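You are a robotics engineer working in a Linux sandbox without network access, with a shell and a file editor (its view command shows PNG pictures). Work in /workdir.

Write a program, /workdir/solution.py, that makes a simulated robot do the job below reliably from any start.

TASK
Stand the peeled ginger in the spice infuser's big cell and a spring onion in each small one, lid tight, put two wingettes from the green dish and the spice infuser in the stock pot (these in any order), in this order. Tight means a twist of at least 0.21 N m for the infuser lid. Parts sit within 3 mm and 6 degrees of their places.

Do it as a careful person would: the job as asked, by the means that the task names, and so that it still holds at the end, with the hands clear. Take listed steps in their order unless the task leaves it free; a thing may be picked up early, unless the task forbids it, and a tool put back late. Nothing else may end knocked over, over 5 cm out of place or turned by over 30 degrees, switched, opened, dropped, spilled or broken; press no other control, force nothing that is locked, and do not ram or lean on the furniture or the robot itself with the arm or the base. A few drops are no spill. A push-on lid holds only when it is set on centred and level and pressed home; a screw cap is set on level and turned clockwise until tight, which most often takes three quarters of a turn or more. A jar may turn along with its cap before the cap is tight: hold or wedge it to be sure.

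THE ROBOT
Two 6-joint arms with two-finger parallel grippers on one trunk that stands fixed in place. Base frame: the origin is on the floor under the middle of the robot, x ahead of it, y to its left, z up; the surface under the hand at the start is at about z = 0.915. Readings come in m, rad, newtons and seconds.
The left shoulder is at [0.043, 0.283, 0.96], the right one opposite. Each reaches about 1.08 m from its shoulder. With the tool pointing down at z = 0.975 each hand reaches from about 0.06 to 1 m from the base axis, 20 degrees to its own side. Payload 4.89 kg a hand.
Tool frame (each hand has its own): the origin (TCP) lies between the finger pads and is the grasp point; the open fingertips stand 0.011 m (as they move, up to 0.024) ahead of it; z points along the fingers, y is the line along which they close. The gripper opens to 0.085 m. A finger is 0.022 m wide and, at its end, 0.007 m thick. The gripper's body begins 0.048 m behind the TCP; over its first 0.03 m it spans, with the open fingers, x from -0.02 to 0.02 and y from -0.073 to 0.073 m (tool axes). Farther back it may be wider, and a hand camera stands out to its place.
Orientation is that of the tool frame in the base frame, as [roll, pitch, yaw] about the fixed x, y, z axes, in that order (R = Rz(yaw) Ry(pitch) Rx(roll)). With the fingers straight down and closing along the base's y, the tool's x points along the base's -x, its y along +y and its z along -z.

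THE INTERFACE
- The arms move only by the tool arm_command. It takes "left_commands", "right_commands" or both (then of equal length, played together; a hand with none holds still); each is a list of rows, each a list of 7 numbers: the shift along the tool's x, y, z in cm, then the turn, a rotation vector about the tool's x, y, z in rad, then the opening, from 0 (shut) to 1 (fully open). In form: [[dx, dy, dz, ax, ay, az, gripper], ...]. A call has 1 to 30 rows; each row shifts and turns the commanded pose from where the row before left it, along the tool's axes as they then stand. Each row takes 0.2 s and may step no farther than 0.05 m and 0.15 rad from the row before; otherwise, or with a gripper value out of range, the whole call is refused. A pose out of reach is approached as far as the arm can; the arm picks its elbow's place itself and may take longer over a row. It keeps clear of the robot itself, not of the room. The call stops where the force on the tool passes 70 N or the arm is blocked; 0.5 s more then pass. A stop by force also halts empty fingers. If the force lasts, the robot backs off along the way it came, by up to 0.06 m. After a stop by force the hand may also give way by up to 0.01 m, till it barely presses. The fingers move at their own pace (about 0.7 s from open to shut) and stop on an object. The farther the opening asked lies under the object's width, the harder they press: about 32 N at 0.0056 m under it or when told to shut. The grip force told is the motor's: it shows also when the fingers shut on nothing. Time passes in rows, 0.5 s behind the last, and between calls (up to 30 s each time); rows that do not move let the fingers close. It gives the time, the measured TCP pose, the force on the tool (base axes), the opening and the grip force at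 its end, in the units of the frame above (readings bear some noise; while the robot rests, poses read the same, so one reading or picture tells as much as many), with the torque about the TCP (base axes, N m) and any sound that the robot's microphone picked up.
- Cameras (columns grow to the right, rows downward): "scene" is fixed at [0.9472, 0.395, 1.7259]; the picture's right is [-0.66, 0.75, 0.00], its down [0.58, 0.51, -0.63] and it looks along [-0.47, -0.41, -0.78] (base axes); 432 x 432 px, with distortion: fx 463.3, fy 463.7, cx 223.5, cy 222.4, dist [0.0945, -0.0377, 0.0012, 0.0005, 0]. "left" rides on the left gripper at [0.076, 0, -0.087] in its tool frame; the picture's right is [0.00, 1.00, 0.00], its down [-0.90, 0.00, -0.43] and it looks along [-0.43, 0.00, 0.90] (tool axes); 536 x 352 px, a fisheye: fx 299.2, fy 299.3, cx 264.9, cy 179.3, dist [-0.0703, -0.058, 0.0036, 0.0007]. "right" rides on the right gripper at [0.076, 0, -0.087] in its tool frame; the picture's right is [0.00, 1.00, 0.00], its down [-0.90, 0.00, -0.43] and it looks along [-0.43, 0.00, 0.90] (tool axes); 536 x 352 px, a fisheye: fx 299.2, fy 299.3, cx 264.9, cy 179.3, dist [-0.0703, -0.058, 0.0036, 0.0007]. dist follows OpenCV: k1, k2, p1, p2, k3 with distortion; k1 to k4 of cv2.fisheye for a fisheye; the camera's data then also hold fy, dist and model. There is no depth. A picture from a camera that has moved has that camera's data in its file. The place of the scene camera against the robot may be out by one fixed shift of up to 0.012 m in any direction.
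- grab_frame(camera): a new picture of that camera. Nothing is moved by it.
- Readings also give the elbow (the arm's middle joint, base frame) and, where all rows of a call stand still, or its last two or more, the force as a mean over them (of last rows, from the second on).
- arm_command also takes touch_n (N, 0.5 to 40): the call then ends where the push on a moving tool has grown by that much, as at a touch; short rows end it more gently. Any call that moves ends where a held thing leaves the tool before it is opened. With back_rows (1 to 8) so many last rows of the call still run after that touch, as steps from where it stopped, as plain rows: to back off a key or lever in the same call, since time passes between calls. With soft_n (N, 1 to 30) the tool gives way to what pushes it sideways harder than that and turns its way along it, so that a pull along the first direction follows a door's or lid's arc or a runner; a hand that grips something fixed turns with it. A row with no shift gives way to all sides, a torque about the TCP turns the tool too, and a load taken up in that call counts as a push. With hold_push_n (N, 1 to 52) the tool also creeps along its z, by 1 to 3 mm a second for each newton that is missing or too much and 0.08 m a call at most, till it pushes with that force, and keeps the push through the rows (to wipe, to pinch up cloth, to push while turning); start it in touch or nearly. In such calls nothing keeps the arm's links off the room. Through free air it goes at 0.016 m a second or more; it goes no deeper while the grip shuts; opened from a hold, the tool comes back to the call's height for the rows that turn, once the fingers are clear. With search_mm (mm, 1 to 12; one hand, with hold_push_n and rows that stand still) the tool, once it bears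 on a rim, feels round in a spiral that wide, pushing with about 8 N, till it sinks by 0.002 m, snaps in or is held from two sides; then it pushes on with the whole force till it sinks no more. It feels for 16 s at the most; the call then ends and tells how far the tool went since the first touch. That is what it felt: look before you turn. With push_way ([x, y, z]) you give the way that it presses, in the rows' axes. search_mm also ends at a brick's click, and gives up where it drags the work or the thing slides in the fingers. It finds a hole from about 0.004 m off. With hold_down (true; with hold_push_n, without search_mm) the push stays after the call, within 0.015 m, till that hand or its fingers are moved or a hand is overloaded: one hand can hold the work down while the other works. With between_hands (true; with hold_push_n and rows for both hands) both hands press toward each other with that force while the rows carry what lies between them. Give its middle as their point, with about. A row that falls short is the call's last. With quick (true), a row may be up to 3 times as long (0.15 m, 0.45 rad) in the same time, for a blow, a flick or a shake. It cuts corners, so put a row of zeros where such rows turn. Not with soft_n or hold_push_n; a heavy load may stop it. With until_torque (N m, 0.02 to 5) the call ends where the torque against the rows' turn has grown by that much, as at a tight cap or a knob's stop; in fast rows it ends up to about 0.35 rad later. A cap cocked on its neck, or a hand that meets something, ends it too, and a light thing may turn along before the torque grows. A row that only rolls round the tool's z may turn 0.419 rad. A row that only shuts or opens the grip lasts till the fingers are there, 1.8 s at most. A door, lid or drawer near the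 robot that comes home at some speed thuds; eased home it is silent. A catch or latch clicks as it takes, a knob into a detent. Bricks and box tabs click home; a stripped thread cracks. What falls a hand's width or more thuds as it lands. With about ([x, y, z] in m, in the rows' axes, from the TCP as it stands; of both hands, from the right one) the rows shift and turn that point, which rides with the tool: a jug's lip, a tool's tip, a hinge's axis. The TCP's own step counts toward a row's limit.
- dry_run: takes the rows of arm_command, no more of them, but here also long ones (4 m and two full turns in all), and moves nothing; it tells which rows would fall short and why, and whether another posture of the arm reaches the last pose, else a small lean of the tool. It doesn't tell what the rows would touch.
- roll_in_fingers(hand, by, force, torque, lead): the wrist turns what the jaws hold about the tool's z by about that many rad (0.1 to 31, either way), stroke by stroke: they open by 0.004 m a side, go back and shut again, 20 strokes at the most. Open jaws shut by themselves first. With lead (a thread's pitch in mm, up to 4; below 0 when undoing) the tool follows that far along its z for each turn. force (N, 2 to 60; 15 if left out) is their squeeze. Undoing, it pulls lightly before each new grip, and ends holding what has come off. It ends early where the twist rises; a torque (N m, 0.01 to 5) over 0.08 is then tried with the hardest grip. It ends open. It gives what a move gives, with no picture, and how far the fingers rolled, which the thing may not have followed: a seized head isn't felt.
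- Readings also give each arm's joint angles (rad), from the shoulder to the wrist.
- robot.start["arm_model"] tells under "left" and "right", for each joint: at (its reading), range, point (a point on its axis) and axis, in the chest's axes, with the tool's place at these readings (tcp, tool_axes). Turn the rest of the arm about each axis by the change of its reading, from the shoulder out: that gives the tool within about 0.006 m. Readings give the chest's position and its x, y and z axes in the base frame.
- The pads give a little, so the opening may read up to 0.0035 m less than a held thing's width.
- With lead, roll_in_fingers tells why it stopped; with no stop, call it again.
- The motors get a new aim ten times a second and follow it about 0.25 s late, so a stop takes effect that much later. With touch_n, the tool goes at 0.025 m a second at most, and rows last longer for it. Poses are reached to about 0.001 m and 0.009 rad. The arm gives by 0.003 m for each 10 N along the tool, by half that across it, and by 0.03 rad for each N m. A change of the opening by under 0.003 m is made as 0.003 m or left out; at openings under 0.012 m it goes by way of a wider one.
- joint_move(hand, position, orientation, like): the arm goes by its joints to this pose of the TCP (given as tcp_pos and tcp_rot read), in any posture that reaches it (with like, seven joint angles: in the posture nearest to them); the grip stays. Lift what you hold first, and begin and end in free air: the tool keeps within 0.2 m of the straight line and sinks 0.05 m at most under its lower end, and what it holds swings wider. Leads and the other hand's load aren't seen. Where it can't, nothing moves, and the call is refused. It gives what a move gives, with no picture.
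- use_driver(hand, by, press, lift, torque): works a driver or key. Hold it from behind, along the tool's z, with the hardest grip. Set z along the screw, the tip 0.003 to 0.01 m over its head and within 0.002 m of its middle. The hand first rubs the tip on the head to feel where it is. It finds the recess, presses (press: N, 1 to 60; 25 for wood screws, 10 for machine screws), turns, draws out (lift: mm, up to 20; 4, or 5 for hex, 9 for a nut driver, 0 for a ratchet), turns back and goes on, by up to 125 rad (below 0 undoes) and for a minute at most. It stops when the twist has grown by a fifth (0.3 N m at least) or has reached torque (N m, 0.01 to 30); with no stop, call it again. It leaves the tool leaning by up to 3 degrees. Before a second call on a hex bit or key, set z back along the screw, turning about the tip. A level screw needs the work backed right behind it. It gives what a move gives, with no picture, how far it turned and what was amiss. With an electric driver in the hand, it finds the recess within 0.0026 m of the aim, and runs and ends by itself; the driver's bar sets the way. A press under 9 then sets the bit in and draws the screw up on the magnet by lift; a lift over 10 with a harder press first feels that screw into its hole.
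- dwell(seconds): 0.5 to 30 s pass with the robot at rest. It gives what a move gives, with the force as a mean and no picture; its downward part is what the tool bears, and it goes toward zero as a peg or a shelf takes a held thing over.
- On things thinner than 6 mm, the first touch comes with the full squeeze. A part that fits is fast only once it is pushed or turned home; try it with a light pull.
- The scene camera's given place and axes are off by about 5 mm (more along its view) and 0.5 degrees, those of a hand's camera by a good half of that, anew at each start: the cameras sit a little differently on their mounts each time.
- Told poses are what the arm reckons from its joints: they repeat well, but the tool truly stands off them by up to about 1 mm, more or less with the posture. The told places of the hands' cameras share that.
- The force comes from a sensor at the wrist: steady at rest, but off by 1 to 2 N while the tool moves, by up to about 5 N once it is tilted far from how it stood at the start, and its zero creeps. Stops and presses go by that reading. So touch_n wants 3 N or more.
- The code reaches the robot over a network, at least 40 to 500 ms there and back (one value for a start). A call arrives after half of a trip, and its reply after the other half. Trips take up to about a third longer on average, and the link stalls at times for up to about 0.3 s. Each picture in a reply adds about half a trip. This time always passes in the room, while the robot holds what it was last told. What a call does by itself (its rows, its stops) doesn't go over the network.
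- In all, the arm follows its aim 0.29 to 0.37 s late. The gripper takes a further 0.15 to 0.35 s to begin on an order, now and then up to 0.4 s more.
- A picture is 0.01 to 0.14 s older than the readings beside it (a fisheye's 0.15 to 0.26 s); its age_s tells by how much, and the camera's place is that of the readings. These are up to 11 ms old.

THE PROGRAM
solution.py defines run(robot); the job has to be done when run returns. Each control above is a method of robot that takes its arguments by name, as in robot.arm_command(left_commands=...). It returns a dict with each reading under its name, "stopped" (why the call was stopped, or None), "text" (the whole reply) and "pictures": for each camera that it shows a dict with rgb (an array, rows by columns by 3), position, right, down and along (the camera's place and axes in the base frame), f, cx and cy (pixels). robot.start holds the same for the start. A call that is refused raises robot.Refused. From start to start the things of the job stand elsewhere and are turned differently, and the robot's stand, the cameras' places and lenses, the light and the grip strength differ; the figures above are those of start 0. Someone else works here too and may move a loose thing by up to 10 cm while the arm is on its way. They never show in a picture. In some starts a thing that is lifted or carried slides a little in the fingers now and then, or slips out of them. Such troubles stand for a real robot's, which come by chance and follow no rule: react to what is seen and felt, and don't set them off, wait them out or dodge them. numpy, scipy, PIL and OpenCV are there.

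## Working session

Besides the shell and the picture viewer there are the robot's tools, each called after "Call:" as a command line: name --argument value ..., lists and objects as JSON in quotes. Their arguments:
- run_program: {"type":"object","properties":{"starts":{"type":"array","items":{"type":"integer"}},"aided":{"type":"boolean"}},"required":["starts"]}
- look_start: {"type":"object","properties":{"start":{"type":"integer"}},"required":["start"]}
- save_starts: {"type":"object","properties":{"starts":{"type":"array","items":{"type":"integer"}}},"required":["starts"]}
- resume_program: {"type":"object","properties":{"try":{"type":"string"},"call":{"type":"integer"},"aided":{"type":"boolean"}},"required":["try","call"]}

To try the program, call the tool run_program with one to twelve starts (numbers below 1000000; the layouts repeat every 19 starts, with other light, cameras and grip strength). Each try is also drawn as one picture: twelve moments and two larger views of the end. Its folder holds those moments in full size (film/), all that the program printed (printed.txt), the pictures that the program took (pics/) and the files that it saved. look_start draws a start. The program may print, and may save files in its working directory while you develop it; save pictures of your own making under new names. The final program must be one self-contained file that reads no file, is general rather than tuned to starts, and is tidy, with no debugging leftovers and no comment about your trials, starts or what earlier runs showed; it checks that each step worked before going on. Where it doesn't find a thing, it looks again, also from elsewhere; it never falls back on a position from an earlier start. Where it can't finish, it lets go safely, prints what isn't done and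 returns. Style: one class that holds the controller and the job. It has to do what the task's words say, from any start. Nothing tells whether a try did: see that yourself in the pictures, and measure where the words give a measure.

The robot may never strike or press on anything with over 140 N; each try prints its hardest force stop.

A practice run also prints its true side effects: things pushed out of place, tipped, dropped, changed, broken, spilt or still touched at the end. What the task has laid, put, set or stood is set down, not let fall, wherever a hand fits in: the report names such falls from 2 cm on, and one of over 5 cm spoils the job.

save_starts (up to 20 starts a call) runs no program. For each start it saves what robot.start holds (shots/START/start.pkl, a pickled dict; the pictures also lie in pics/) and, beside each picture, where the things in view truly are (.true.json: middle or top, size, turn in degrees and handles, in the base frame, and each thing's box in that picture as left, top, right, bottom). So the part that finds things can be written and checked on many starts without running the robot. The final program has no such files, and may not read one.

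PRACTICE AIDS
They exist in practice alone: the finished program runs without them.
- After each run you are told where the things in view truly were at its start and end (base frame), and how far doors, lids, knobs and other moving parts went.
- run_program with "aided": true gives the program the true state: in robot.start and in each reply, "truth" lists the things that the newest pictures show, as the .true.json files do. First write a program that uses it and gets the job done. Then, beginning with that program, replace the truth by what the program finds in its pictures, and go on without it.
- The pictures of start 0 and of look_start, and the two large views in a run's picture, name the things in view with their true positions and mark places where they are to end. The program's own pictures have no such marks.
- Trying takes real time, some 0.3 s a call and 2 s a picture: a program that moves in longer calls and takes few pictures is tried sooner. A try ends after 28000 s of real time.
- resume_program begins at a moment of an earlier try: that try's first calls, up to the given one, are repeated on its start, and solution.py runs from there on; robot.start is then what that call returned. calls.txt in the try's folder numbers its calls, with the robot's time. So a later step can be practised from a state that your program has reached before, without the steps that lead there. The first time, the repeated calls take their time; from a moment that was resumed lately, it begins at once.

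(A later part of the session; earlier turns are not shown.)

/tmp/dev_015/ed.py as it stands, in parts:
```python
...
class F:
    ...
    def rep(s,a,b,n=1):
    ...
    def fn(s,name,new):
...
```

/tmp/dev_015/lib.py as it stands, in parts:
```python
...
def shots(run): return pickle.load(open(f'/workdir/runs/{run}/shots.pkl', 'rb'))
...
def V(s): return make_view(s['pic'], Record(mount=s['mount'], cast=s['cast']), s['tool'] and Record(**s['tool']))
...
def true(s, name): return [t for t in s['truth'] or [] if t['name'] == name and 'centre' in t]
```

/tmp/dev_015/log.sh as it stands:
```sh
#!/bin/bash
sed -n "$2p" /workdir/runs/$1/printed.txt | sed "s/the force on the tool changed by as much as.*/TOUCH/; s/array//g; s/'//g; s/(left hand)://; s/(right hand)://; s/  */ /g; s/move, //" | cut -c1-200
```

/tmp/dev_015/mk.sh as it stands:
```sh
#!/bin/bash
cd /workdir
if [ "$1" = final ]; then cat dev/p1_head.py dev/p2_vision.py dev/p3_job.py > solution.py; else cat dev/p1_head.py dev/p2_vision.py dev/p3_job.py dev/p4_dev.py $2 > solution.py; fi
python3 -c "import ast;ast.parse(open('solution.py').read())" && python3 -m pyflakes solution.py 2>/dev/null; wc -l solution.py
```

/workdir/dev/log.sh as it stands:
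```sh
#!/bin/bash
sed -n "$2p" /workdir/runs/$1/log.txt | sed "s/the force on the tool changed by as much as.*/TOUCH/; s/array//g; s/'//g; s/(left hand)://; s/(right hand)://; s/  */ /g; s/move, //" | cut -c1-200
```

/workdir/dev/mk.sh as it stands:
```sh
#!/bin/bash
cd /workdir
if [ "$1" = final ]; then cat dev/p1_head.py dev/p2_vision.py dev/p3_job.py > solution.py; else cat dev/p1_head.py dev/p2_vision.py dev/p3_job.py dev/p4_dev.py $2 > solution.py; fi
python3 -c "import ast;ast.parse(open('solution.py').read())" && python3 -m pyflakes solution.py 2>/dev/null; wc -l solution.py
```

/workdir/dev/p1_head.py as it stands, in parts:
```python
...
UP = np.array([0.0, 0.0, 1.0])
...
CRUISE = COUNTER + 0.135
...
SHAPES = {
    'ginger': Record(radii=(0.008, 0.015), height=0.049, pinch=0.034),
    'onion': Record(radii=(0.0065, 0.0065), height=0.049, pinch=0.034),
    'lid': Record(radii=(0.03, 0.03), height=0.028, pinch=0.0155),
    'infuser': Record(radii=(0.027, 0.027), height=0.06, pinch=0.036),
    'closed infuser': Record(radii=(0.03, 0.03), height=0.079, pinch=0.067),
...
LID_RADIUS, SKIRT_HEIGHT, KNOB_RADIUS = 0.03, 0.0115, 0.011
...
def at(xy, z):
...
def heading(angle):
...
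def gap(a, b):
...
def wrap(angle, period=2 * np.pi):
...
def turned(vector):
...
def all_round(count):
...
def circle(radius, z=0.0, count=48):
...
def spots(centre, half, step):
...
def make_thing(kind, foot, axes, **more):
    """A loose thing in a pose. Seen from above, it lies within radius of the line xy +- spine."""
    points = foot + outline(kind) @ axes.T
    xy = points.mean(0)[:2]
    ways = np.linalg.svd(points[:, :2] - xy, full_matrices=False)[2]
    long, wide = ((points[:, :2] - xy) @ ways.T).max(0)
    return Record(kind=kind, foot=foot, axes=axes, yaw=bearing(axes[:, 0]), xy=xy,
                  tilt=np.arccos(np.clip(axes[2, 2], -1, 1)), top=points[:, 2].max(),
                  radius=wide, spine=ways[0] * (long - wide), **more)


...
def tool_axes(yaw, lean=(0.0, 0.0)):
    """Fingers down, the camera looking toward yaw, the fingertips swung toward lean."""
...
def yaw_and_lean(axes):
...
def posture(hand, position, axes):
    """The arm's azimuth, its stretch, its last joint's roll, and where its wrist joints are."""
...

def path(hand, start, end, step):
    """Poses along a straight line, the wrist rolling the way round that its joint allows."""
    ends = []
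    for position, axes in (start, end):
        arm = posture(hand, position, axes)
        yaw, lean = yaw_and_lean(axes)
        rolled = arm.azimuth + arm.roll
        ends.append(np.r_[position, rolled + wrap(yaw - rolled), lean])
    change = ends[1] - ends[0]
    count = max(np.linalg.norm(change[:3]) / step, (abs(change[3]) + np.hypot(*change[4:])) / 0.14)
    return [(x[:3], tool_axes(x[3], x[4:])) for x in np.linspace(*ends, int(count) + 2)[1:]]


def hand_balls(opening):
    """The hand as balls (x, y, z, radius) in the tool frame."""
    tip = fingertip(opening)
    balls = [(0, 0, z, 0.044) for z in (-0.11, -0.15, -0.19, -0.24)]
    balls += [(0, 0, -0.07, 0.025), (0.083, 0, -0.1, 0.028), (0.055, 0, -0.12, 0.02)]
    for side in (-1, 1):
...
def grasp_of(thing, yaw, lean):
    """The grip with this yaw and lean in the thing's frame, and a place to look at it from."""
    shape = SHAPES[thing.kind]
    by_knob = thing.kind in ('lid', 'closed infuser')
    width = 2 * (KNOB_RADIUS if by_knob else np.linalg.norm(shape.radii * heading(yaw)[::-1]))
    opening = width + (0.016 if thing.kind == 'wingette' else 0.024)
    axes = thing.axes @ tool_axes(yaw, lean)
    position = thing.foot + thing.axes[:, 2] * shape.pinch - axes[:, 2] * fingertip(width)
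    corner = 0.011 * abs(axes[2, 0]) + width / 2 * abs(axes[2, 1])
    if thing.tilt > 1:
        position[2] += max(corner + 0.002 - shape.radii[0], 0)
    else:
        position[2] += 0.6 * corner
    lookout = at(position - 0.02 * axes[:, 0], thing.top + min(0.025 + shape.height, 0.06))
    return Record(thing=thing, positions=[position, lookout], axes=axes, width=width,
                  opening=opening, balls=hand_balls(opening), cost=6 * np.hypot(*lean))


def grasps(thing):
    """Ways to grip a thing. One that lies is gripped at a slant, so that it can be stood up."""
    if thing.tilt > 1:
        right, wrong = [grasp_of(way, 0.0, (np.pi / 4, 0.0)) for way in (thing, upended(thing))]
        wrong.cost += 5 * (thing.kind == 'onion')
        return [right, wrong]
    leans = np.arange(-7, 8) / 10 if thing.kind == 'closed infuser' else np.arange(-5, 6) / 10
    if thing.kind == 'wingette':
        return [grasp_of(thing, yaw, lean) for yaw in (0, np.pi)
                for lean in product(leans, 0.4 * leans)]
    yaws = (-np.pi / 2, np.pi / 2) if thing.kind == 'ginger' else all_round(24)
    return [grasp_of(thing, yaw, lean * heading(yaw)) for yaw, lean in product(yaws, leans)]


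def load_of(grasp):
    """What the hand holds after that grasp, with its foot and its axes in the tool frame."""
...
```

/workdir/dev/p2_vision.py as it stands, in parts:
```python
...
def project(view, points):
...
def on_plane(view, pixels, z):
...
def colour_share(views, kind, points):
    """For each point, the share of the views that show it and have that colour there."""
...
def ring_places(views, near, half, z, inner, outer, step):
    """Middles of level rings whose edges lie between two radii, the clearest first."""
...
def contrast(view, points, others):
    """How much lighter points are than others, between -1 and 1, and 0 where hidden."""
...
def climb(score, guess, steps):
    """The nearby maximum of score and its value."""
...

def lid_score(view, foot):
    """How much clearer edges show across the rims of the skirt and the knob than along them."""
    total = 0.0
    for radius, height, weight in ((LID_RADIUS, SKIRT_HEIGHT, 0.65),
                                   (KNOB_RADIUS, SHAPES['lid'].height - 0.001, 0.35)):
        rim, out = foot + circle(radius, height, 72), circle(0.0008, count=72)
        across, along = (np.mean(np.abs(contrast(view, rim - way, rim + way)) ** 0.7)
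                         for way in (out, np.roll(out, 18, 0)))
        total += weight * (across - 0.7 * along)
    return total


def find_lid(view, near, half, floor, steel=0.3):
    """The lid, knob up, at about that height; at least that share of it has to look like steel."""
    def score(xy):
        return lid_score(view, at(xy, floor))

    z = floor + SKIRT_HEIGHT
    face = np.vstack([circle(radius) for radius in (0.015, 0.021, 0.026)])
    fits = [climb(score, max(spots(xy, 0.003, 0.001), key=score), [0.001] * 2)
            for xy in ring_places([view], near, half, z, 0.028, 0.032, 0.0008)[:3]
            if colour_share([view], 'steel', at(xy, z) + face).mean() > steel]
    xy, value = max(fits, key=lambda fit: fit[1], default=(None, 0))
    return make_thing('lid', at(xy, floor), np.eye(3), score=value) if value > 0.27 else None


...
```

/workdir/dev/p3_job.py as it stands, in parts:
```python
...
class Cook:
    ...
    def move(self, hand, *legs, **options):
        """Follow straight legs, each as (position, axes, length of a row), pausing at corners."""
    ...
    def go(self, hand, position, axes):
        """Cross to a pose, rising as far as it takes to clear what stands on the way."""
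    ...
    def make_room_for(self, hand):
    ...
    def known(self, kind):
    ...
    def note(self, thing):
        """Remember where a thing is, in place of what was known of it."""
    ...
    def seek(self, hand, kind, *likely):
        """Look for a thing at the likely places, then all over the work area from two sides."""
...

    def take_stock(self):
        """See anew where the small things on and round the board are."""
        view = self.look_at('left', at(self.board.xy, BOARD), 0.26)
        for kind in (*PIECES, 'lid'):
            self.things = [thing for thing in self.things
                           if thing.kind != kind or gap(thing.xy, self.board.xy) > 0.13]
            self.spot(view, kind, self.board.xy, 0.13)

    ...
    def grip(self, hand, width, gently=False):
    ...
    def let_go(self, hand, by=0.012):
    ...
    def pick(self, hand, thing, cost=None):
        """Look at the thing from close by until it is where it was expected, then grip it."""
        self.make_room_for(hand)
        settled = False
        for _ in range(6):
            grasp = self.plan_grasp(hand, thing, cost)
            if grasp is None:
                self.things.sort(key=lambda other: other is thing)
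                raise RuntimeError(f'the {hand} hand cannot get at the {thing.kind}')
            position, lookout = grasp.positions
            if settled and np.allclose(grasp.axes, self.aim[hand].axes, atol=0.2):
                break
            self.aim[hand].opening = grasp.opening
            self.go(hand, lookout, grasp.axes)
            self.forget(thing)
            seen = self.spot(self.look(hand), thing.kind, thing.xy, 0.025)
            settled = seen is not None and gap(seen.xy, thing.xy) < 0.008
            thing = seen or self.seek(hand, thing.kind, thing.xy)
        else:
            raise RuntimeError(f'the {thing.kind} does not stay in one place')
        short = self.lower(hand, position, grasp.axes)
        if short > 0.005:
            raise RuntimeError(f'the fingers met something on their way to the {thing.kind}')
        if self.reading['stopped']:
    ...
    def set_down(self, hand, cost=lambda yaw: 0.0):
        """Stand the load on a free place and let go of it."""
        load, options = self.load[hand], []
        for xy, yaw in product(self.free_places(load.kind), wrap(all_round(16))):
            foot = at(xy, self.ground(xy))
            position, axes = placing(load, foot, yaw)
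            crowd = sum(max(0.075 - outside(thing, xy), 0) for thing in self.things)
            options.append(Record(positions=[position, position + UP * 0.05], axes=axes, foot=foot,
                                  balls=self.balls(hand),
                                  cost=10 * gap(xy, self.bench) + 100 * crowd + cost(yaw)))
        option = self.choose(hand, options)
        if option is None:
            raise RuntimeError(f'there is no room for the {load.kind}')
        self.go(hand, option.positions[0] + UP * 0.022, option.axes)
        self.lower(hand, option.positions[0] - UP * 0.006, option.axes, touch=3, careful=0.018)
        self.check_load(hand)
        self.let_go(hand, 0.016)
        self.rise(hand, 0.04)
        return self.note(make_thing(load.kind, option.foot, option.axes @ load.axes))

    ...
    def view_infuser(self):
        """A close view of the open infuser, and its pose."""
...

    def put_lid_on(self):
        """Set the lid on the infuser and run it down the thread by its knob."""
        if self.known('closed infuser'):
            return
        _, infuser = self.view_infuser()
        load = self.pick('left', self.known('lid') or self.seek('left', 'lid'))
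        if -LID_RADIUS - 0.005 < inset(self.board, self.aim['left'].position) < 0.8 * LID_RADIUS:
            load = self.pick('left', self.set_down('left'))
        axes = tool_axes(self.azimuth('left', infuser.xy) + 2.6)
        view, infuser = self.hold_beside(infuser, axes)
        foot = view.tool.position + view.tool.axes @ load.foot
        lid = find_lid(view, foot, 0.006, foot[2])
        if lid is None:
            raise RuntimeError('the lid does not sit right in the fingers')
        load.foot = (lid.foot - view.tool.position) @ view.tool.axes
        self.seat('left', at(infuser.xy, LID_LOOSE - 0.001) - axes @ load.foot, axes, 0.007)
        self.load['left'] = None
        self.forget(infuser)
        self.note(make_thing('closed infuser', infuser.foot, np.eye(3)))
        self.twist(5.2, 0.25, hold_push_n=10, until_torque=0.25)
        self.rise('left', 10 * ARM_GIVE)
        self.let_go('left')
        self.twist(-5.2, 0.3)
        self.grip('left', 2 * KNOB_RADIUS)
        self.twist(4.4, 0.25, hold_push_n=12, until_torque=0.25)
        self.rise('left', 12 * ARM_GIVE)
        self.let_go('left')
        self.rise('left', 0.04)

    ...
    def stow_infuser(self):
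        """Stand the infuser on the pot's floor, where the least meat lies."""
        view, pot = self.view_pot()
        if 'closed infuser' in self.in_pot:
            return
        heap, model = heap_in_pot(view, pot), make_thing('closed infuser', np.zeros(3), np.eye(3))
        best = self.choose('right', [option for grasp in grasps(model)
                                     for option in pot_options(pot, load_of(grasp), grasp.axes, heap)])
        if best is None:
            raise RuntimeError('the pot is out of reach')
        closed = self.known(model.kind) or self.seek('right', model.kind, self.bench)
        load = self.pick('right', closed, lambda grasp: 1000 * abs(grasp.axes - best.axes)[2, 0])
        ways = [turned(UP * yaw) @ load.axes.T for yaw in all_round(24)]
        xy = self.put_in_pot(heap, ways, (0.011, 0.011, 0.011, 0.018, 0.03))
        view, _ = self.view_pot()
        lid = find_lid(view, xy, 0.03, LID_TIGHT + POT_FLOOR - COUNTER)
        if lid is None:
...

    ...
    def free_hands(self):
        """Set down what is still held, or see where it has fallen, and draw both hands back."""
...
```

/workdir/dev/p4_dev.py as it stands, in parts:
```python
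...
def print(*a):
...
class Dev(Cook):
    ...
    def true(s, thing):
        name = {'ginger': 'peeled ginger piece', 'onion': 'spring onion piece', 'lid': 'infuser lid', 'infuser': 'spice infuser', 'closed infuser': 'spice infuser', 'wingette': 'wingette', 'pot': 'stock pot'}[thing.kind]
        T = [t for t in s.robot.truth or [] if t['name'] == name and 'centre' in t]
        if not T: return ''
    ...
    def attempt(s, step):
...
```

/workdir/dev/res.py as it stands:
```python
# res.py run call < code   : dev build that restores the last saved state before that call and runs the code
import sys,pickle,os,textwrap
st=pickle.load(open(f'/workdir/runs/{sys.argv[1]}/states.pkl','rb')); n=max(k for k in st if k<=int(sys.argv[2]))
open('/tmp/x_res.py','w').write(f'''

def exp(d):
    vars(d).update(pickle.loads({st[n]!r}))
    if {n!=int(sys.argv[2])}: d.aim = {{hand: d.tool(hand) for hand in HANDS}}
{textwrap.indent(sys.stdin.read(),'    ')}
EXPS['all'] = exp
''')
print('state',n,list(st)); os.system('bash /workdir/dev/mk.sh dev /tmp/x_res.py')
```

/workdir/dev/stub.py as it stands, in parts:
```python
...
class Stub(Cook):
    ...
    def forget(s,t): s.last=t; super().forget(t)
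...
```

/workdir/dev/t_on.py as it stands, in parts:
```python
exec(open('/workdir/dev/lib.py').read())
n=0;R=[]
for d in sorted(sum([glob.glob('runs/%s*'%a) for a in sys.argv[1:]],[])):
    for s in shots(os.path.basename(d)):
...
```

```bash
cd /workdir && python3 - <<'E'
exec(open('dev/ed.py').read())
with F(1) as f:
    f.fn('path', '''def path(hand, start, end, step):
    """Poses along a straight line, the wrist rolling the way round that its joint allows.

    A load that is upright at both ends stays upright all the way.
    """
    ends = []
    for position, axes in (start, end):
        arm = posture(hand, position, axes)
        yaw, lean = yaw_and_lean(axes)
        rolled = arm.azimuth + arm.roll
        ends.append(np.r_[position, rolled + wrap(yaw - rolled), lean])
    change = ends[1] - ends[0]
    turn = abs(change[3]) + np.hypot(*change[4:])
    rows = np.linspace(*ends, int(max(np.linalg.norm(change[:3]) / step, turn / 0.14)) + 2)[1:]
    if np.allclose(start[1][2], end[1][2], atol=0.02):
        return [(x[:3], turned(UP * (x[3] - ends[1][3])) @ end[1]) for x in rows]
    return [(x[:3], tool_axes(x[3], x[4:])) for x in rows]
''')
with F(3) as f:
    f.rep('''        closed = self.known(model.kind) or self.seek('right', model.kind, self.bench)
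        load = self.pick('right', closed, lambda grasp: 1000 * abs(grasp.axes - best.axes)[2, 0])
''', '''
        def unlike_best(grasp):
            rolls = [posture('right', way.positions[0], way.axes).roll for way in (grasp, best)]
            return 1000 * abs(grasp.axes - best.axes)[2, 0] + np.ptp(rolls)

        closed = self.known(model.kind) or self.seek('right', model.kind, self.bench)
        load = self.pick('right', closed, unlike_best)
''')
    f.rep('''        if self.known('closed infuser'):
            return
        _, infuser = self.view_infuser()
''', '''        lid, infuser = self.known('lid'), self.known('infuser')
        if lid and infuser and gap(lid.xy, infuser.xy) < 0.003:
            self.note_closed(infuser)
        if self.known('closed infuser'):
            return
        _, infuser = self.view_infuser()
''')
    f.rep('''        self.forget(infuser)
        self.note(make_thing('closed infuser', infuser.foot, np.eye(3)))
''', '''        self.note_closed(infuser)
''')
    f.rep('''    def put_lid_on(self):
''', '''    def note_closed(self, infuser):
        self.things = [thing for thing in self.things if thing.kind not in ('lid', 'infuser')]
        self.note(make_thing('closed infuser', infuser.foot, np.eye(3)))

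    def put_lid_on(self):
''')
E
cat dev/allstub.sh; tail -12 dev/stub.py; time bash dev/allstub.sh 2>&1 | grep -v "plan_grasp\|set_down" | cut -c1-150 | head -70
```

```text
cd /workdir; (python3 dev/stub.py 0 1 2 3 4 5 6 7 8 > /tmp/s1 2>&1 & python3 dev/stub.py 9 10 11 12 13 14 15 16 17 18 >/tmp/s2 2>&1; wait; cat /tmp/s1 /tmp/s2 | sed 's/array//g' | grep -v "set_down left None (" | grep -v "closed infuser (\|stow_infuser r" | uniq -w 60 | grep -E "${1:-.}" | head -120)
            print('  ',f,h,ignore and ignore.kind,o and (o.positions[0][:2]-(s.known('pot').xy if 'stow' in f or 'pot' in f else 0),round(y,2),l,'cost',round(o.cost,2)),f'{time.time()-t:.1f}s')
        return o
if __name__=='__main__':
  for i in map(int,sys.argv[1:]):
    s=Stub(i); print(i,s.known('pot').xy)
    try:
        s.bring_infuser()
        for k in ('ginger','onion','onion','onion','lid'):
            s.pick('left',s.known(k)); s.go('left',at(s.bench,1.047),tool_axes(0)); s.load['left']=None
        inf=s.known('infuser'); s.forget(inf); s.note(make_thing('closed infuser',inf.foot,np.eye(3)))
        s.stow_infuser(); s.stow_wingettes(); s.free_hands()
    except RuntimeError as e: print('  FAIL',e)
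0 [ 0.68  -0.217]
   put_in_pot right None (([-0.067,  0.017]), -0.26, ([-0.193,  0.052]), 'cost', 6.86) 0.0s
The infuser is in the pot, but is not seen to stand upright.
   put_in_pot right None (([0.011, 0.   ]), -0.35, ([-0.18, -0.  ]), 'cost', 3.66) 0.0s
1 [ 0.73  -0.317]
   put_in_pot right None (([-0.067,  0.017]), -0.26, ([-0.193,  0.052]), 'cost', 6.86) 0.0s
The infuser is in the pot, but is not seen to stand upright.
   put_in_pot right None (([0.011, 0.   ]), -0.35, ([-0.18, -0.  ]), 'cost', 3.66) 0.0s
2 [ 0.68  -0.267]
   put_in_pot right None (([-0.067,  0.017]), -0.26, ([-0.193,  0.052]), 'cost', 6.86) 0.0s
The infuser is in the pot, but is not seen to stand upright.
   put_in_pot right None (([0.011, 0.   ]), -0.35, ([-0.18, -0.  ]), 'cost', 3.66) 0.0s
3 [ 0.68  -0.167]
   put_in_pot right None (([-0.067,  0.017]), -0.26, ([-0.193,  0.052]), 'cost', 6.86) 0.0s
The infuser is in the pot, but is not seen to stand upright.
   put_in_pot right None (([0.011, 0.   ]), -0.35, ([-0.18, -0.  ]), 'cost', 3.66) 0.0s
4 [ 0.68  -0.267]
   put_in_pot right None (([-0.067,  0.017]), -0.26, ([-0.193,  0.052]), 'cost', 6.86) 0.0s
The infuser is in the pot, but is not seen to stand upright.
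   put_in_pot right None (([0.011, 0.   ]), -0.35, ([-0.18, -0.  ]), 'cost', 3.66) 0.0s
5 [ 0.721 -0.254]
   put_in_pot right None (([-0.067,  0.017]), -0.26, ([-0.193,  0.052]), 'cost', 6.86) 0.0s
The infuser is in the pot, but is not seen to stand upright.
   put_in_pot right None (([0.011, 0.   ]), -0.35, ([-0.18, -0.  ]), 'cost', 3.66) 0.0s
6 [ 0.83  -0.217]
   put_in_pot right None (([0.045, 0.057]), -2.36, ([0.141, 0.141]), 'cost', 6.93) 0.0s
The infuser is in the pot, but is not seen to stand upright.
   put_in_pot right None (([-0.006,  0.001]), -1.75, ([0.  , 0.18]), 'cost', 3.81) 0.0s
7 [ 0.78  -0.167]
   put_in_pot right None (([-0.067,  0.014]), -0.26, ([-0.193,  0.052]), 'cost', 7.04) 0.0s
The infuser is in the pot, but is not seen to stand upright.
   put_in_pot right None (([0.011, 0.   ]), -0.35, ([-0.18, -0.  ]), 'cost', 3.66) 0.0s
8 [ 0.78  -0.267]
   put_in_pot right None (([-0.067,  0.017]), -0.26, ([-0.193,  0.052]), 'cost', 6.86) 0.0s
The infuser is in the pot, but is not seen to stand upright.
   put_in_pot right None (([0.011, 0.   ]), -0.35, ([-0.18, -0.  ]), 'cost', 3.66) 0.0s
9 [ 0.88  -0.217]
   put_in_pot right None (([0.043, 0.055]), -2.36, ([0.212, 0.212]), 'cost', 7.51) 0.0s
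The infuser is in the pot, but is not seen to stand upright.
   put_in_pot right None (([-0.006,  0.001]), -1.75, ([0.  , 0.18]), 'cost', 4.16) 0.0s
   put_in_pot right None (([-0.006,  0.001]), -1.75, ([0.  , 0.18]), 'cost', 4.16) 0.0s
10 [ 0.73  -0.167]
   put_in_pot right None (([-0.067,  0.014]), -0.26, ([-0.193,  0.052]), 'cost', 7.04) 0.0s
The infuser is in the pot, but is not seen to stand upright.
   put_in_pot right None (([0.011, 0.   ]), -0.35, ([-0.18, -0.  ]), 'cost', 3.66) 0.0s
11 [ 0.88  -0.117]
   put_in_pot right None (([0.041, 0.053]), -2.36, ([0.283, 0.283]), 'cost', 8.07) 0.0s
The infuser is in the pot, but is not seen to stand upright.
   put_in_pot right None (([-0.008, -0.007]), -1.75, ([0.18, 0.18]), 'cost', 4.61) 0.0s
   put_in_pot right None (([-0.008, -0.007]), -1.75, ([0.18, 0.18]), 'cost', 4.61) 0.0s
12 [ 0.88  -0.217]
   put_in_pot right None (([0.043, 0.055]), -2.36, ([0.212, 0.212]), 'cost', 7.51) 0.0s
The infuser is in the pot, but is not seen to stand upright.
   put_in_pot right None (([-0.006,  0.001]), -1.75, ([0.  , 0.18]), 'cost', 4.16) 0.0s
   put_in_pot right None (([-0.006,  0.001]), -1.75, ([0.  , 0.18]), 'cost', 4.16) 0.0s
13 [ 0.83  -0.267]
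   put_in_pot right None (([-0.07 ,  0.017]), 2.88, ([-0.097,  0.026]), 'cost', 6.26) 0.0s
The infuser is in the pot, but is not seen to stand upright.
   put_in_pot right None (([0.011, 0.   ]), -0.35, ([-0.18, -0.  ]), 'cost', 3.61) 0.0s
14 [ 0.78  -0.267]
   put_in_pot right None (([-0.067,  0.017]), -0.26, ([-0.193,  0.052]), 'cost', 6.86) 0.0s
The infuser is in the pot, but is not seen to stand upright.
   put_in_pot right None (([0.011, 0.   ]), -0.35, ([-0.18, -0.  ]), 'cost', 3.66) 0.0s
15 [ 0.68  -0.217]
   put_in_pot right None (([-0.067,  0.017]), -0.26, ([-0.193,  0.052]), 'cost', 6.86) 0.0s
The infuser is in the pot, but is not seen to stand upright.
   put_in_pot right None (([0.011, 0.   ]), -0.35, ([-0.18, -0.  ]), 'cost', 3.66) 0.0s
16 [ 0.88  -0.267]
   put_in_pot right None (([0.047, 0.051]), -2.09, ([0.15, 0.26]), 'cost', 7.25) 0.0s
The infuser is in the pot, but is not seen to stand upright.
real	2m9.513s
user	3m56.798s
sys	0m13.892s
```

```bash
cd /workdir && sed -i 's/grep -v "closed infuser (/grep -v "^The inf\\|closed infuser (/' dev/allstub.sh; cat /tmp/s1 /tmp/s2 | grep -E "^[0-9]|REACH|CLEAR|FAIL|Error" | tr '\n' ' ' | cut -c1-2000; echo; cat /tmp/s1 /tmp/s2 | grep -E "^[0-9]|right closed infuser" | sed 's/array//g' | uniq -w 50| cut -c1-130 | head -50
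```

```text
0 [ 0.68  -0.217] 1 [ 0.73  -0.317] 2 [ 0.68  -0.267] 3 [ 0.68  -0.167] 4 [ 0.68  -0.267] 5 [ 0.721 -0.254] 6 [ 0.83  -0.217] 7 [ 0.78  -0.167] 8 [ 0.78  -0.267] 9 [ 0.88  -0.217] 10 [ 0.73  -0.167] 11 [ 0.88  -0.117] 12 [ 0.88  -0.217] 13 [ 0.83  -0.267] 14 [ 0.78  -0.267] 15 [ 0.68  -0.217] 16 [ 0.88  -0.267]     REACH left ['lower', 'pick', 'stow_wingettes'] 0.81 1.76 17 [ 0.78  -0.167] 18 [ 0.78  -0.167] 

0 [ 0.68  -0.217]
   plan_grasp right closed infuser (([0.375, 0.001]), 0.26, ([-0.193, -0.052]), 'cost', 1.37) 0.0s
1 [ 0.73  -0.317]
   plan_grasp right closed infuser (([0.41 , 0.001]), 0.26, ([-0.193, -0.052]), 'cost', 1.49) 0.0s
2 [ 0.68  -0.267]
   plan_grasp right closed infuser (([0.375, 0.001]), 0.26, ([-0.193, -0.052]), 'cost', 1.45) 0.0s
3 [ 0.68  -0.167]
   plan_grasp right closed infuser (([0.358, 0.001]), 0.26, ([-0.193, -0.052]), 'cost', 1.43) 0.0s
4 [ 0.68  -0.267]
   plan_grasp right closed infuser (([0.375, 0.001]), 0.26, ([-0.193, -0.052]), 'cost', 1.45) 0.0s
5 [ 0.721 -0.254]
   plan_grasp right closed infuser (([0.416, 0.001]), 0.26, ([-0.193, -0.052]), 'cost', 1.39) 0.0s
6 [ 0.83  -0.217]
   plan_grasp right closed infuser (([ 0.518, -0.004]), -2.09, ([0.1  , 0.173]), 'cost', 1.31) 0.0s
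7 [ 0.78  -0.167]
   plan_grasp right closed infuser (([0.475, 0.   ]), -0.0, ([-0.2,  0. ]), 'cost', 1.49) 0.0s
8 [ 0.78  -0.267]
   plan_grasp right closed infuser (([0.475, 0.001]), 0.26, ([-0.193, -0.052]), 'cost', 1.44) 0.0s
9 [ 0.88  -0.217]
   plan_grasp right closed infuser (([ 0.566, -0.006]), -2.09, ([0.15, 0.26]), 'cost', 1.94) 0.0s
10 [ 0.73  -0.167]
   plan_grasp right closed infuser (([0.422, 0.   ]), -0.0, ([-0.2,  0. ]), 'cost', 1.52) 0.0s
11 [ 0.88  -0.117]
   plan_grasp right closed infuser (([ 0.565, -0.008]), -2.09, ([0.2  , 0.346]), 'cost', 2.48) 0.0s
12 [ 0.88  -0.217]
   plan_grasp right closed infuser (([ 0.566, -0.006]), -2.09, ([0.15, 0.26]), 'cost', 1.94) 0.0s
13 [ 0.83  -0.267]
14 [ 0.78  -0.267]
   plan_grasp right closed infuser (([0.459, 0.001]), 0.26, ([-0.193, -0.052]), 'cost', 1.43) 0.0s
15 [ 0.68  -0.217]
   plan_grasp right closed infuser (([0.375, 0.001]), 0.26, ([-0.193, -0.052]), 'cost', 1.37) 0.0s
16 [ 0.88  -0.267]
   plan_grasp right closed infuser (([ 0.566, -0.006]), -2.09, ([0.15, 0.26]), 'cost', 2.12) 0.0s
17 [ 0.78  -0.167]
   plan_grasp right closed infuser (([0.471, 0.   ]), -0.0, ([-0.2,  0. ]), 'cost', 1.49) 0.0s
18 [ 0.78  -0.167]
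   plan_grasp right closed infuser (([0.475, 0.   ]), -0.0, ([-0.2,  0. ]), 'cost', 1.49) 0.0s
```

```bash
cd /workdir && cat > dev/t_knob.py <<'E'
exec(open('/workdir/dev/lib.py').read())
def edge(view, middle, radius):
    rim, out = middle + circle(radius, 0, 72), circle(0.0008, count=72)
    across, along = (np.mean(np.abs(contrast(view, rim - way, rim + way)) ** 0.7) for way in (out, np.roll(out, 18, 0)))
    return across - 0.7 * along
R=[]
for d in sorted(sum([glob.glob('runs/%s*'%a) for a in sys.argv[1:]],[])):
    for s in shots(os.path.basename(d)):
        L=true(s,'infuser lid')
        if not L or not s['tag'].startswith(('pick/put_lid','trace','take_stock')) or L[0]['centre'][2]>0.95: continue
        c=np.array(L[0]['centre']); v=V(s); fl=c[2]-0.014
        t=find_lid(v,c,0.025,fl)
        if not t: print('none',d,s['n'],s['tag']); continue
        k=max(edge(v,at(xy,fl+0.027),KNOB_RADIUS) for xy in spots(t.xy,0.004,0.001))
        R.append((L[0]['tilt']>90,s['tag'].startswith('pick'),t.score,k))
R=np.array(R,float)
for a,b in product((0,1),(0,1)):
    r=R[(R[:,0]==a)&(R[:,1]==b)]; print(a,b,len(r),np.percentile(r[:,2],[0,10,50,90,100]),np.percentile(r[:,3],[0,10,50,90,100]))
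E
time python3 dev/t_knob.py 021 018 017 016 024 | head -30
```

```text
none runs/018_start100 108 trace/free_hands
none runs/018_start104 64 trace/free_hands
none runs/018_start104 79 trace/free_hands
none runs/018_start107 64 trace/free_hands
none runs/018_start97 107 trace/free_hands
none runs/021_start114 64 trace/free_hands
none runs/021_start123 81 trace/free_hands
0 0 46 [0.2961 0.3463 0.431  0.5147 0.6306] [0.0696 0.2502 0.3299 0.3961 0.4282]
0 1 46 [0.3584 0.387  0.4456 0.6469 0.6819] [0.2751 0.2889 0.3404 0.4061 0.4662]
1 0 4 [0.3369 0.3372 0.3401 0.3704 0.3825] [0.0962 0.1332 0.2228 0.2351 0.2391]
1 1 18 [0.3439 0.3567 0.3653 0.3758 0.3798] [0.1011 0.116  0.1838 0.2133 0.2225]
real	0m22.223s
user	0m19.049s
sys	0m2.885s
```

```bash
cd /workdir && cat > dev/t_knob.py <<'E'
exec(open('/workdir/dev/lib.py').read())
def edge(view, middle, radius):
    rim, out = middle + circle(radius, 0, 72), circle(0.0008, count=72)
    across, along = (np.mean(np.abs(contrast(view, rim - way, rim + way)) ** 0.7) for way in (out, np.roll(out, 18, 0)))
    return across - 0.7 * along
R=[]
for d in sorted(sum([glob.glob('runs/%s*'%a) for a in sys.argv[1:]],[])):
    for s in shots(os.path.basename(d)):
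        L=true(s,'infuser lid')
        if not L or not s['tag'].startswith(('pick/put_lid','trace','take_stock')) or L[0]['centre'][2]>0.95: continue
        c=np.array(L[0]['centre']); v=V(s); fl=c[2]-0.014
        t=find_lid(v,c,0.025,fl)
        if not t: continue
        sc=lambda xy: 0.65*edge(v,at(xy,fl+0.028),0.0297)+0.35*edge(v,at(xy,fl+0.028),0.0275)
        xy,k=climb(sc,max(spots(c,0.006,0.001),key=sc),[0.001]*2)
        R.append((L[0]['tilt']>90,s['tag'].startswith('pick'),t.score,k,gap(xy,c)))
        if L[0]['tilt']>90 and s['n']<30: print([(round(r,4),round(edge(v,at(xy,fl+0.028),r),2)) for r in np.arange(0.026,0.032,0.0005)])
R=np.array(R,float)
for a,b in product((0,1),(0,1)):
    r=R[(R[:,0]==a)&(R[:,1]==b)]; print(a,b,len(r),np.percentile(r[:,3]-r[:,2],[0,10,50,90,100]),np.percentile(r[:,3],[0,10,50,90,100]),r[:,4].max())
E
time python3 dev/t_knob.py 021 018 017 016 024 | head -30
```

```text
[(0.026, 0.19), (0.0265, 0.27), (0.027, 0.39), (0.0275, 0.52), (0.028, 0.54), (0.0285, 0.39), (0.029, 0.25), (0.0295, 0.6), (0.03, 0.8), (0.0305, 0.79), (0.031, 0.78), (0.0315, 0.76), (0.032, 0.71)]
[(0.026, 0.18), (0.0265, 0.32), (0.027, 0.52), (0.0275, 0.6), (0.028, 0.58), (0.0285, 0.56), (0.029, 0.35), (0.0295, 0.54), (0.03, 0.78), (0.0305, 0.74), (0.031, 0.68), (0.0315, 0.7), (0.032, 0.58)]
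0 0 46 [-0.2675 -0.0658  0.017   0.0932  0.1682] [0.1169 0.3095 0.4216 0.5718 0.7776] 0.015986484163731756
0 1 46 [-0.2852 -0.2172 -0.0609  0.0068  0.0521] [0.3029 0.3398 0.3889 0.4815 0.5137] 0.011606325773622113
1 0 4 [0.167  0.1686 0.1774 0.2411 0.2662] [0.505  0.5078 0.5169 0.6099 0.6487] 0.002705300251000175
1 1 18 [0.2553 0.271  0.2958 0.3072 0.3102] [0.6188 0.6385 0.6607 0.6766 0.6773] 0.0011395123124918998
real	0m32.995s
user	0m30.376s
sys	0m2.793s
```

```bash
cd /workdir && python3 - <<'E'
exec(open('dev/ed.py').read())
with F(1) as f:
    f.rep("""                  radius=wide, spine=ways[0] * (long - wide), **more)""",
          """                  radius=wide, spine=ways[0] * (long - wide),
                  knob_up=kind in ('lid', 'closed infuser'), **more)""")
    f.rep("""    by_knob = thing.kind in ('lid', 'closed infuser')
    width = 2 * (KNOB_RADIUS if by_knob else""", """    width = 2 * (KNOB_RADIUS if thing.knob_up else""")
with F(2) as f:
    f.fn('lid_score', '''def rim_clearness(view, middle, radius):
    """How much clearer edges show across that level circle than along it."""
    rim, out = middle + circle(radius, count=72), circle(0.0008, count=72)
    across, along = (np.mean(np.abs(contrast(view, rim - way, rim + way)) ** 0.7)
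                     for way in (out, np.roll(out, 18, 0)))
    return across - 0.7 * along


def fit_lid(view, guess, floor, knob_up):
    """The lid by the rim of its skirt, and by its knob or, upside down, the skirt's inner edge."""
    def score(xy):
        return (0.65 * rim_clearness(view, at(xy, rim), LID_RADIUS)
                + 0.35 * rim_clearness(view, at(xy, top), inner))

    top = floor + SHAPES['lid'].height - 0.001
    rim, inner = (floor + SKIRT_HEIGHT, KNOB_RADIUS) if knob_up else (top, LID_RADIUS - 0.0023)
    starts = spots(on_plane(view, project(view, guess), rim)[0], 0.003, 0.001)
    xy, value = climb(score, max(starts, key=score), [0.001] * 2)
    lid = make_thing('lid', at(xy, floor), np.eye(3), score=value)
    lid.knob_up = knob_up
    return lid
''')
    f.fn('find_lid', '''def find_lid(view, near, half, floor, steel=0.3):
    """The lid at about that height; at least that share of it has to look like steel."""
    z = floor + SKIRT_HEIGHT
    face = np.vstack([circle(radius) for radius in (0.015, 0.021, 0.026)])
    fits = [fit_lid(view, at(xy, z), floor, knob_up)
            for xy in ring_places([view], near, half, z, 0.028, 0.033, 0.0008)[:3]
            if colour_share([view], 'steel', at(xy, z) + face).mean() > steel
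            for knob_up in (True, False)]
    fits = [lid for lid in fits if lid.score > (0.27 if lid.knob_up else 0.5)]
    return max(fits, key=lambda lid: lid.score + 0.17 * lid.knob_up, default=None)
''')
with F(3) as f:
    f.rep('''        """Stand the load on a free place and let go of it."""
''', '''        """Stand the load on a free place and let go of it."""
        self.make_room_for(hand)
''')
    f.rep('''    def note_closed(self''', '''    def turn_lid_over(self):
        """The left hand holds the lid on edge by its skirt; the right takes it by the knob."""
        middle, axes = at(self.bench, CRUISE + 0.06), tool_axes(-np.pi / 2, (0, -np.pi / 4))
        head = self.load['left'].foot + self.load['left'].axes[:, 2] * SHAPES['lid'].height
        self.go('left', middle - axes @ head, axes)
        grasp = grasp_of(make_thing('lid', np.zeros(3), np.eye(3)), np.pi / 2, (0, -np.pi / 4))
        on_edge, aside = turned([np.pi / 2, 0, 0]), [0, -0.08, 0]
        position, axes = middle + on_edge @ grasp.positions[0], on_edge @ grasp.axes
        self.aim['right'].opening = grasp.width + 0.012
        self.go('right', position + aside, axes)
        try:
            self.move('right', (position, axes, 0.004), touch_n=3)
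            self.grip('right', grasp.width)
            self.load['right'] = load_of(grasp)
            self.let_go('left')
        finally:
            self.move('right', (position + aside, axes, 0.012))
        return self.set_down('right')

    def note_closed(self''')
    f.rep('''        if -LID_RADIUS - 0.005 <''', '''        if load.width > LID_RADIUS:
            load = self.pick('left', self.turn_lid_over())
        elif -LID_RADIUS - 0.005 <''')
E
cat > dev/t_knob.py <<'E'
exec(open('/workdir/dev/lib.py').read())
R=[]
for d in sorted(sum([glob.glob('runs/%s*'%a) for a in sys.argv[1:]],[])):
    for s in shots(os.path.basename(d)):
        L=true(s,'infuser lid')
        if not L or not s['tag'].startswith(('pick/put_lid','take_stock','put_lid','hold_beside/put','view_closed','pick/stow_inf','view_pot/stow_w')) and '024' not in d: continue
        c=np.array(L[0]['centre']); v=V(s); fl=c[2]-0.014
        t=find_lid(v,c,0.025,fl)
        if not t or t.knob_up==(L[0]['tilt']>90) or gap(t.xy,c)>0.0035: print(d[5:],s['n'],s['tag'][:20],t and (t.knob_up,round(t.score,2),round(gap(t.xy,c)*1000,1)),L[0]['tilt'])
        else: R.append(t.knob_up)
print(len(R),sum(R))
E
time python3 dev/t_knob.py 021 018 024 | grep -v "view_infuser\|view_board" | head -40
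```

```text
018_start106 274 take_stock None 0
018_start106 323 take_stock None 0
216 182
real	0m56.513s
user	0m51.644s
sys	0m4.975s
```

```bash
cd /workdir && wc -l runs/024_start117/calls.txt; sed -n '1,2p;108,112p;120,124p' runs/024_start117/calls.txt | cut -c1-120; python3 dev/res.py 024_start117 14 <<'E'
d.load['left']=Record(kind='lid',width=0.022)
d.things=[t for t in d.things if t.kind!='lid']
d.free_hands()
if d.attempt(d.put_lid_on): d.attempt(d.tighten)
E
```

```text
274 runs/024_start117/calls.txt
1 2.2 s arm_command
2 3.3 s dwell
108 234.8 s dwell
109 234.9 s grab_frame
110 236.1 s arm_command
111 237.2 s dwell
112 237.4 s grab_frame
120 255.6 s grab_frame
121 258.3 s arm_command
122 259.9 s arm_command
123 261.3 s arm_command
124 262.8 s arm_command
1639 solution.py
state 0 [0, 165]
```

Call:
resume_program --try "024_start117" --call 123 --aided true

```text
start 117: the program ran to its end; ended at 966 s after 287 calls; force stops 0; side effects: infuser lid is still touched; picture: runs/026_start117/film.png
truly, at the start (base frame, m): spice infuser middle [0.683, 0.103, 0.945], turned 92.0 degrees; peeled ginger piece middle [0.571, 0.193, 0.947], turned -4.0 degrees; spring onion piece middle [0.494, 0.2, 0.947], turned -94.0 degrees; spring onion piece middle [0.49, 0.15, 0.947], turned -94.0 degrees; spring onion piece middle [0.554, 0.142, 0.947], turned -94.0 degrees; infuser lid middle [0.536, 0.268, 0.937], turned -94.0 degrees; wingette middle [0.665, 0.262, 0.931], turned -95.0 degrees; wingette middle [0.729, 0.261, 0.931], turned -87.0 degrees; trivet middle [0.62, 0.44, 0.924], turned -90.0 degrees; small white board middle [0.533, 0.216, 0.919], turned -94.0 degrees; green dish middle [0.697, 0.261, 0.921], turned -91.0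 degrees; stock pot middle [0.68, -0.167, 1.003], turned -90.0 degrees; chicken wing middle [0.633, -0.204, 0.94]; salt canister lid middle [0.789, 0.127, 1.06], turned -28.0 degrees; red salt canister middle [0.789, 0.127, 0.989], turned -28.0 degrees; ginger root middle [0.82, 0.42, 0.929], turned -70.0 degrees
truly, at the end (base frame, m): spice infuser middle [0.352, 0.0, 0.945], turned 1.0 degrees; peeled ginger piece middle [0.34, 0.0, 0.943], turned 0.0 degrees; spring onion piece middle [0.359, 0.014, 0.943], turned -35.0 degrees; spring onion piece middle [0.36, -0.014, 0.943], turned -66.0 degrees; spring onion piece middle [0.37, 0.0, 0.943], turned -73.0 degrees; infuser lid middle [0.352, -0.009, 1.1], turned 158.0 degrees; wingette middle [0.665, 0.262, 0.931], turned -95.0 degrees; wingette middle [0.729, 0.261, 0.931], turned -87.0 degrees; small white board middle [0.533, 0.216, 0.919], turned -94.0 degrees; chicken wing middle [0.633, -0.204, 0.94]; stock pot middle [0.68, -0.167, 1.003], turned -90.0 degrees
truly, parts that move: top pantry drawers pan drawer slides from 0 (shut) to 475 (open) mm: 0 at the start, 0 to 0 on the way, 0 at the end
Trouble: stopped in row 3 (right hand): the held thing left the tool; the commanded pose is now the measured one.
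Trouble: the fingers met something on their way to the lid.
Trouble: the fingers did not get a hold.
Trouble: stopped in row 3 (right hand): the held thing left the tool; the commanded pose is now the measured one.
Trouble: stopped in row 3 (right hand): the held thing left the tool; the commanded pose is now the measured one.
Trouble: the fingers did not get a hold.
Trouble: the fingers did not get a hold.
Trouble: the fingers did not get a hold.
Trouble: the fingers did not get a hold.
Trouble: the fingers did not get a hold.
Trouble: the fingers did not get a hold.
Trouble: the fingers did not get a hold.
```

```bash
cd /workdir && bash dev/log.sh 026_start117 1,110 | grep -v "cells" | cut -c1-190 | head -56
```

```text
 GINGER 1 [-12. 0. -2. -1. 0. 0.] [0.352, 0.0, 0.945]
[1 263s] left [set_fingers] 1 {} off [0. 0. 0.] z 1.0248 F [-0.2, 0.4, 0.1] Mz 0.0 w 0.0716 0.0 
[5 267s] spot lid (([0.4491, 0.017 ]), yaw, 0, tilt, 0.0, {score: 0.6884}, err [0.1 1. ] true z 0.929 yaw -170.0 tilt 180)
[6 272s] STEP put_lid_on
[9 277s] spot infuser (([0.3519, 0.0003]), yaw, 2, tilt, 0.0, {rim: 0.982, dividers: 0.8918}, err [-0.1 0.3] true z 0.945 yaw 1.0 tilt 0)
[9 277s] choose plan_grasp left (([0.4491, 0.017 , 0.9493]), (0.0, ([0., 0.])), cost, 0.01, gap, 0.0463) 0.0s
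[12 281s] spot lid (([0.4517, 0.0171]), yaw, 0, tilt, 0.0, {score: 0.5498}, err [2.7 1.1] true z 0.929 yaw -170.0 tilt 180)
[12 281s] choose plan_grasp left (([0.4517, 0.0171, 0.9493]), (0.0, ([0., 0.])), cost, 0.0, gap, 0.0463) 0.0s
[13 286s] left [lower] 20 {touch_n: 4} off [-0. -0.1 -0.3] z 0.949 F [0.1, 0.4, 0.1] Mz 0.02 w 0.0853 0.1 
[14 288s] left [set_fingers] 1 {} off [-0.1 -0.1 -0.3] z 0.949 F [0.1, 0.4, 0.4] Mz 0.02 w 0.0605 34.7 
[17 304s] right [turn_lid_over] 21 {touch_n: 3} off [-0. -9. 0.6] z 1.1274 F [-2.1, -0.7, 1.7] Mz -0.08 w 0.0349 0.6 row 21 TOUCH
[18 307s] right [set_fingers] 1 {} off [-0.3 -3.1 2.2] z 1.1296 F [-4.1, -9.2, 8.5] Mz -0.03 w 0.0 25.0 
[19 308s] right [set_fingers] 1 {} off [-0.2 -2.5 1.8] z 1.1296 F [-4.0, -9.3, 8.5] Mz -0.03 w 0.0 25.1 
[20 309s] right [turn_lid_over] 6 {} off [-0.9 41.6 -0.9] z 1.1259 F [-2.0, -0.1, 0.6] Mz -0.1 w 0.0 27.8 row 3 the held thing left the tool; the commanded 
Trouble: stopped in row 3 the held thing left the tool; the commanded pose is now the measured one.
[22 314s] choose set_down left (([0.352, 0.12 , 0.949]), (-1.5707963267948966, ([0., 0.])), cost, 1.31, gap, 0.0627) 0.0s
[24 322s] left [lower] 16 {touch_n: 3} off [-0.1 0. 6.3] z 0.9493 F [0.8, 0.1, 0.8] Mz 0.02 w 0.0605 34.2 row 15 TOUCH
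[25 324s] left [set_fingers] 1 {} off [-0.1 0. 0. ] z 0.9493 F [0.4, -0.1, 0.2] Mz 0.02 w 0.0763 0.0 
[30 335s] spot infuser (([0.3522, 0.0001]), yaw, 1, tilt, 0.0, {rim: 0.9835, dividers: 0.9029}, err [0.2 0.1] true z 0.945 yaw 1.0 tilt 0)
[30 335s] choose plan_grasp left (([0.352 , 0.12 , 0.9543]), (0.0, ([0., 0.])), cost, 0.01, gap, 0.033) 0.0s
[33 339s] spot lid (([0.3522, 0.1229]), yaw, 0, tilt, 0.0, {score: 0.7029}, err [0.2 0.9] true z 0.929 yaw 99.0 tilt 180)
[33 339s] choose plan_grasp left (([0.3522, 0.1229, 0.9493]), (0.0, ([0., 0.])), cost, 0.0, gap, 0.0243) 0.0s
[34 343s] left [lower] 21 {touch_n: 4} off [ 0. -0.3 15.3] z 0.9646 F [0.7, 0.4, 1.8] Mz 0.03 w 0.0464 0.0 row 15 TOUCH
Trouble: the fingers met something on their way to the lid.
[35 345s] left [set_fingers] 1 {} off [-0.1 -0.2 0. ] z 0.9646 F [0.6, 0.4, 0.5] Mz 0.04 w 0.0623 0.0 
[40 355s] spot infuser (([0.352 , 0.0002]), yaw, 2, tilt, 0.0, {rim: 0.9813, dividers: 0.9209}, err [0. 0.2] true z 0.945 yaw 1.0 tilt 0)
[40 355s] choose plan_grasp left (([0.3522, 0.1229, 0.9493]), (-0.26179938779915024, ([0., 0.])), cost, 0.02, gap, 0.0273) 0.0s
[43 359s] spot lid (([0.3525, 0.1224]), yaw, 0, tilt, 0.0, {score: 0.6562}, err [0.5 0.4] true z 0.929 yaw 99.0 tilt 180)
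[43 359s] choose plan_grasp left (([0.3525, 0.1224, 0.9493]), (-0.26179938779915024, ([0., 0.])), cost, 0.0, gap, 0.0268) 0.0s
[44 365s] left [lower] 20 {touch_n: 4} off [0.6 0.2 0.1] z 0.9494 F [0.2, -0.1, 0.2] Mz 0.02 w 0.0853 0.1 
[45 367s] left [set_fingers] 1 {} off [0.5 0.2 0.3] z 0.9496 F [0.2, -0.1, 0.3] Mz 0.02 w 0.0608 34.7 
[48 382s] right [turn_lid_over] 21 {touch_n: 3} off [ -0.8 -10.4 -0. ] z 1.1268 F [-1.7, -0.1, 0.5] Mz -0.09 w 0.0338 0.1 row 20 TOUCH
[49 384s] right [set_fingers] 1 {} off [-0.1 -0.2 0. ] z 1.1268 F [-2.0, -0.6, 0.1] Mz -0.08 w 0.0 28.4 
[50 385s] right [set_fingers] 1 {} off [-0.1 -0.2 0. ] z 1.1268 F [-1.8, -0.6, -0.1] Mz -0.07 w 0.0 27.7 
Trouble: the fingers did not get a hold.
[53 392s] choose set_down left (([0.352 , 0.12 , 0.9496]), (-1.4398966328953222, ([0., 0.])), cost, 1.31, gap, 0.0628) 0.0s
[55 400s] left [lower] 13 {touch_n: 3} off [0.5 0.2 6.3] z 0.9499 F [0.3, 0.3, 0.3] Mz 0.01 w 0.0608 34.6 row 12 TOUCH
[56 402s] left [set_fingers] 1 {} off [0.4 0.2 0. ] z 0.9499 F [0.0, 0.3, 0.3] Mz 0.01 w 0.0767 0.0 
[64 418s] spot ginger None
[64 418s] spot onion None
[64 418s] spot lid None
[67 424s] spot infuser (([0.3523, 0.0004]), yaw, 2, tilt, 0.0, {rim: 0.9829, dividers: 0.9141}, err [0.3 0.4] true z 0.945 yaw 1.0 tilt 0)
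[67 424s] choose plan_grasp left (([0.352 , 0.12 , 0.9543]), (-0.13089969389957434, ([0., 0.])), cost, 0.0, gap, 0.0334) 0.0s
[70 429s] spot lid (([0.3522, 0.121 ]), yaw, 0, tilt, 0.0, {score: 0.686}, err [ 0.2 -0. ] true z 0.929 yaw 32.0 tilt 180)
[70 429s] choose plan_grasp left (([0.3522, 0.121 , 0.9493]), (-0.5235987755982994, ([0., 0.])), cost, 0.06, gap, 0.0341) 0.0s
[73 432s] spot lid (([0.3523, 0.1209]), yaw, 0, tilt, 0.0, {score: 0.7173}, err [ 0.3 -0.1] true z 0.929 yaw 32.0 tilt 180)
[73 432s] choose plan_grasp left (([0.3523, 0.1209, 0.9493]), (-0.5235987755982994, ([0., 0.])), cost, 0.0, gap, 0.034) 0.0s
[74 437s] left [lower] 20 {touch_n: 4} off [ 0.2 0.1 -0.2] z 0.9491 F [0.0, -0.1, 0.5] Mz 0.02 w 0.0842 0.0 
[75 439s] left [set_fingers] 1 {} off [ 0.1 0.1 -0.1] z 0.9492 F [0.2, 0.2, 0.5] Mz 0.02 w 0.0605 34.8 
[78 455s] right [turn_lid_over] 21 {touch_n: 3} off [ -0.3 -10.6 -0.5] z 1.1263 F [-2.0, -1.5, 0.9] Mz -0.09 w 0.0338 0.3 row 20 TOUCH
[79 456s] right [set_fingers] 1 {} off [-0.4 -0.6 -0.2] z 1.1261 F [-1.9, -0.7, 0.7] Mz -0.04 w 0.0 25.0 
[80 458s] right [set_fingers] 1 {} off [-0.3 -0.5 -0.2] z 1.1261 F [-2.3, -0.8, 0.5] Mz -0.09 w 0.0 25.0 
[81 459s] right [turn_lid_over] 6 {} off [-0.8 43.5 -0.7] z 1.1261 F [-2.4, -0.2, 0.5] Mz -0.14 w 0.0 26.5 row 3 the held thing left the tool; the commanded 
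Trouble: stopped in row 3 the held thing left the tool; the commanded pose is now the measured one.
[83 464s] choose set_down left (([0.352 , 0.12 , 0.9492]), (-1.7016960206944713, ([0., 0.])), cost, 1.31, gap, 0.0626) 0.0s
[85 472s] left [lower] 14 {touch_n: 3} off [-0.1 0. 6.3] z 0.9495 F [0.2, 0.1, 1.1] Mz 0.01 w 0.0605 34.2 row 13 TOUCH
```

```bash
cd /workdir && python3 - <<'E'
exec(open('dev/ed.py').read())
with F(1) as f:
    f.rep("""    leans = np.arange(-7, 8)""", """    if thing.kind == 'lid' and not thing.knob_up:
        return [grasp_of(thing, yaw, -np.pi / 4 * heading(yaw)) for yaw in all_round(24)]
    leans = np.arange(-7, 8)""")
    f.rep("One that lies is gripped at a slant, so that it can be stood up.", "One that has toppled is gripped at a slant, to be stood up again.")
with F(3) as f:
    f.rep("""            if settled and np.allclose(grasp.axes, self.aim[hand].axes, atol=0.2):
                break
            self.aim[hand].opening = grasp.opening
""", """            self.aim[hand].opening = grasp.opening
            if settled and np.allclose(grasp.axes, self.aim[hand].axes, atol=0.2):
                break
""")
E
bash dev/mk.sh dev /tmp/x_res.py
```

```text
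1641 solution.py
```

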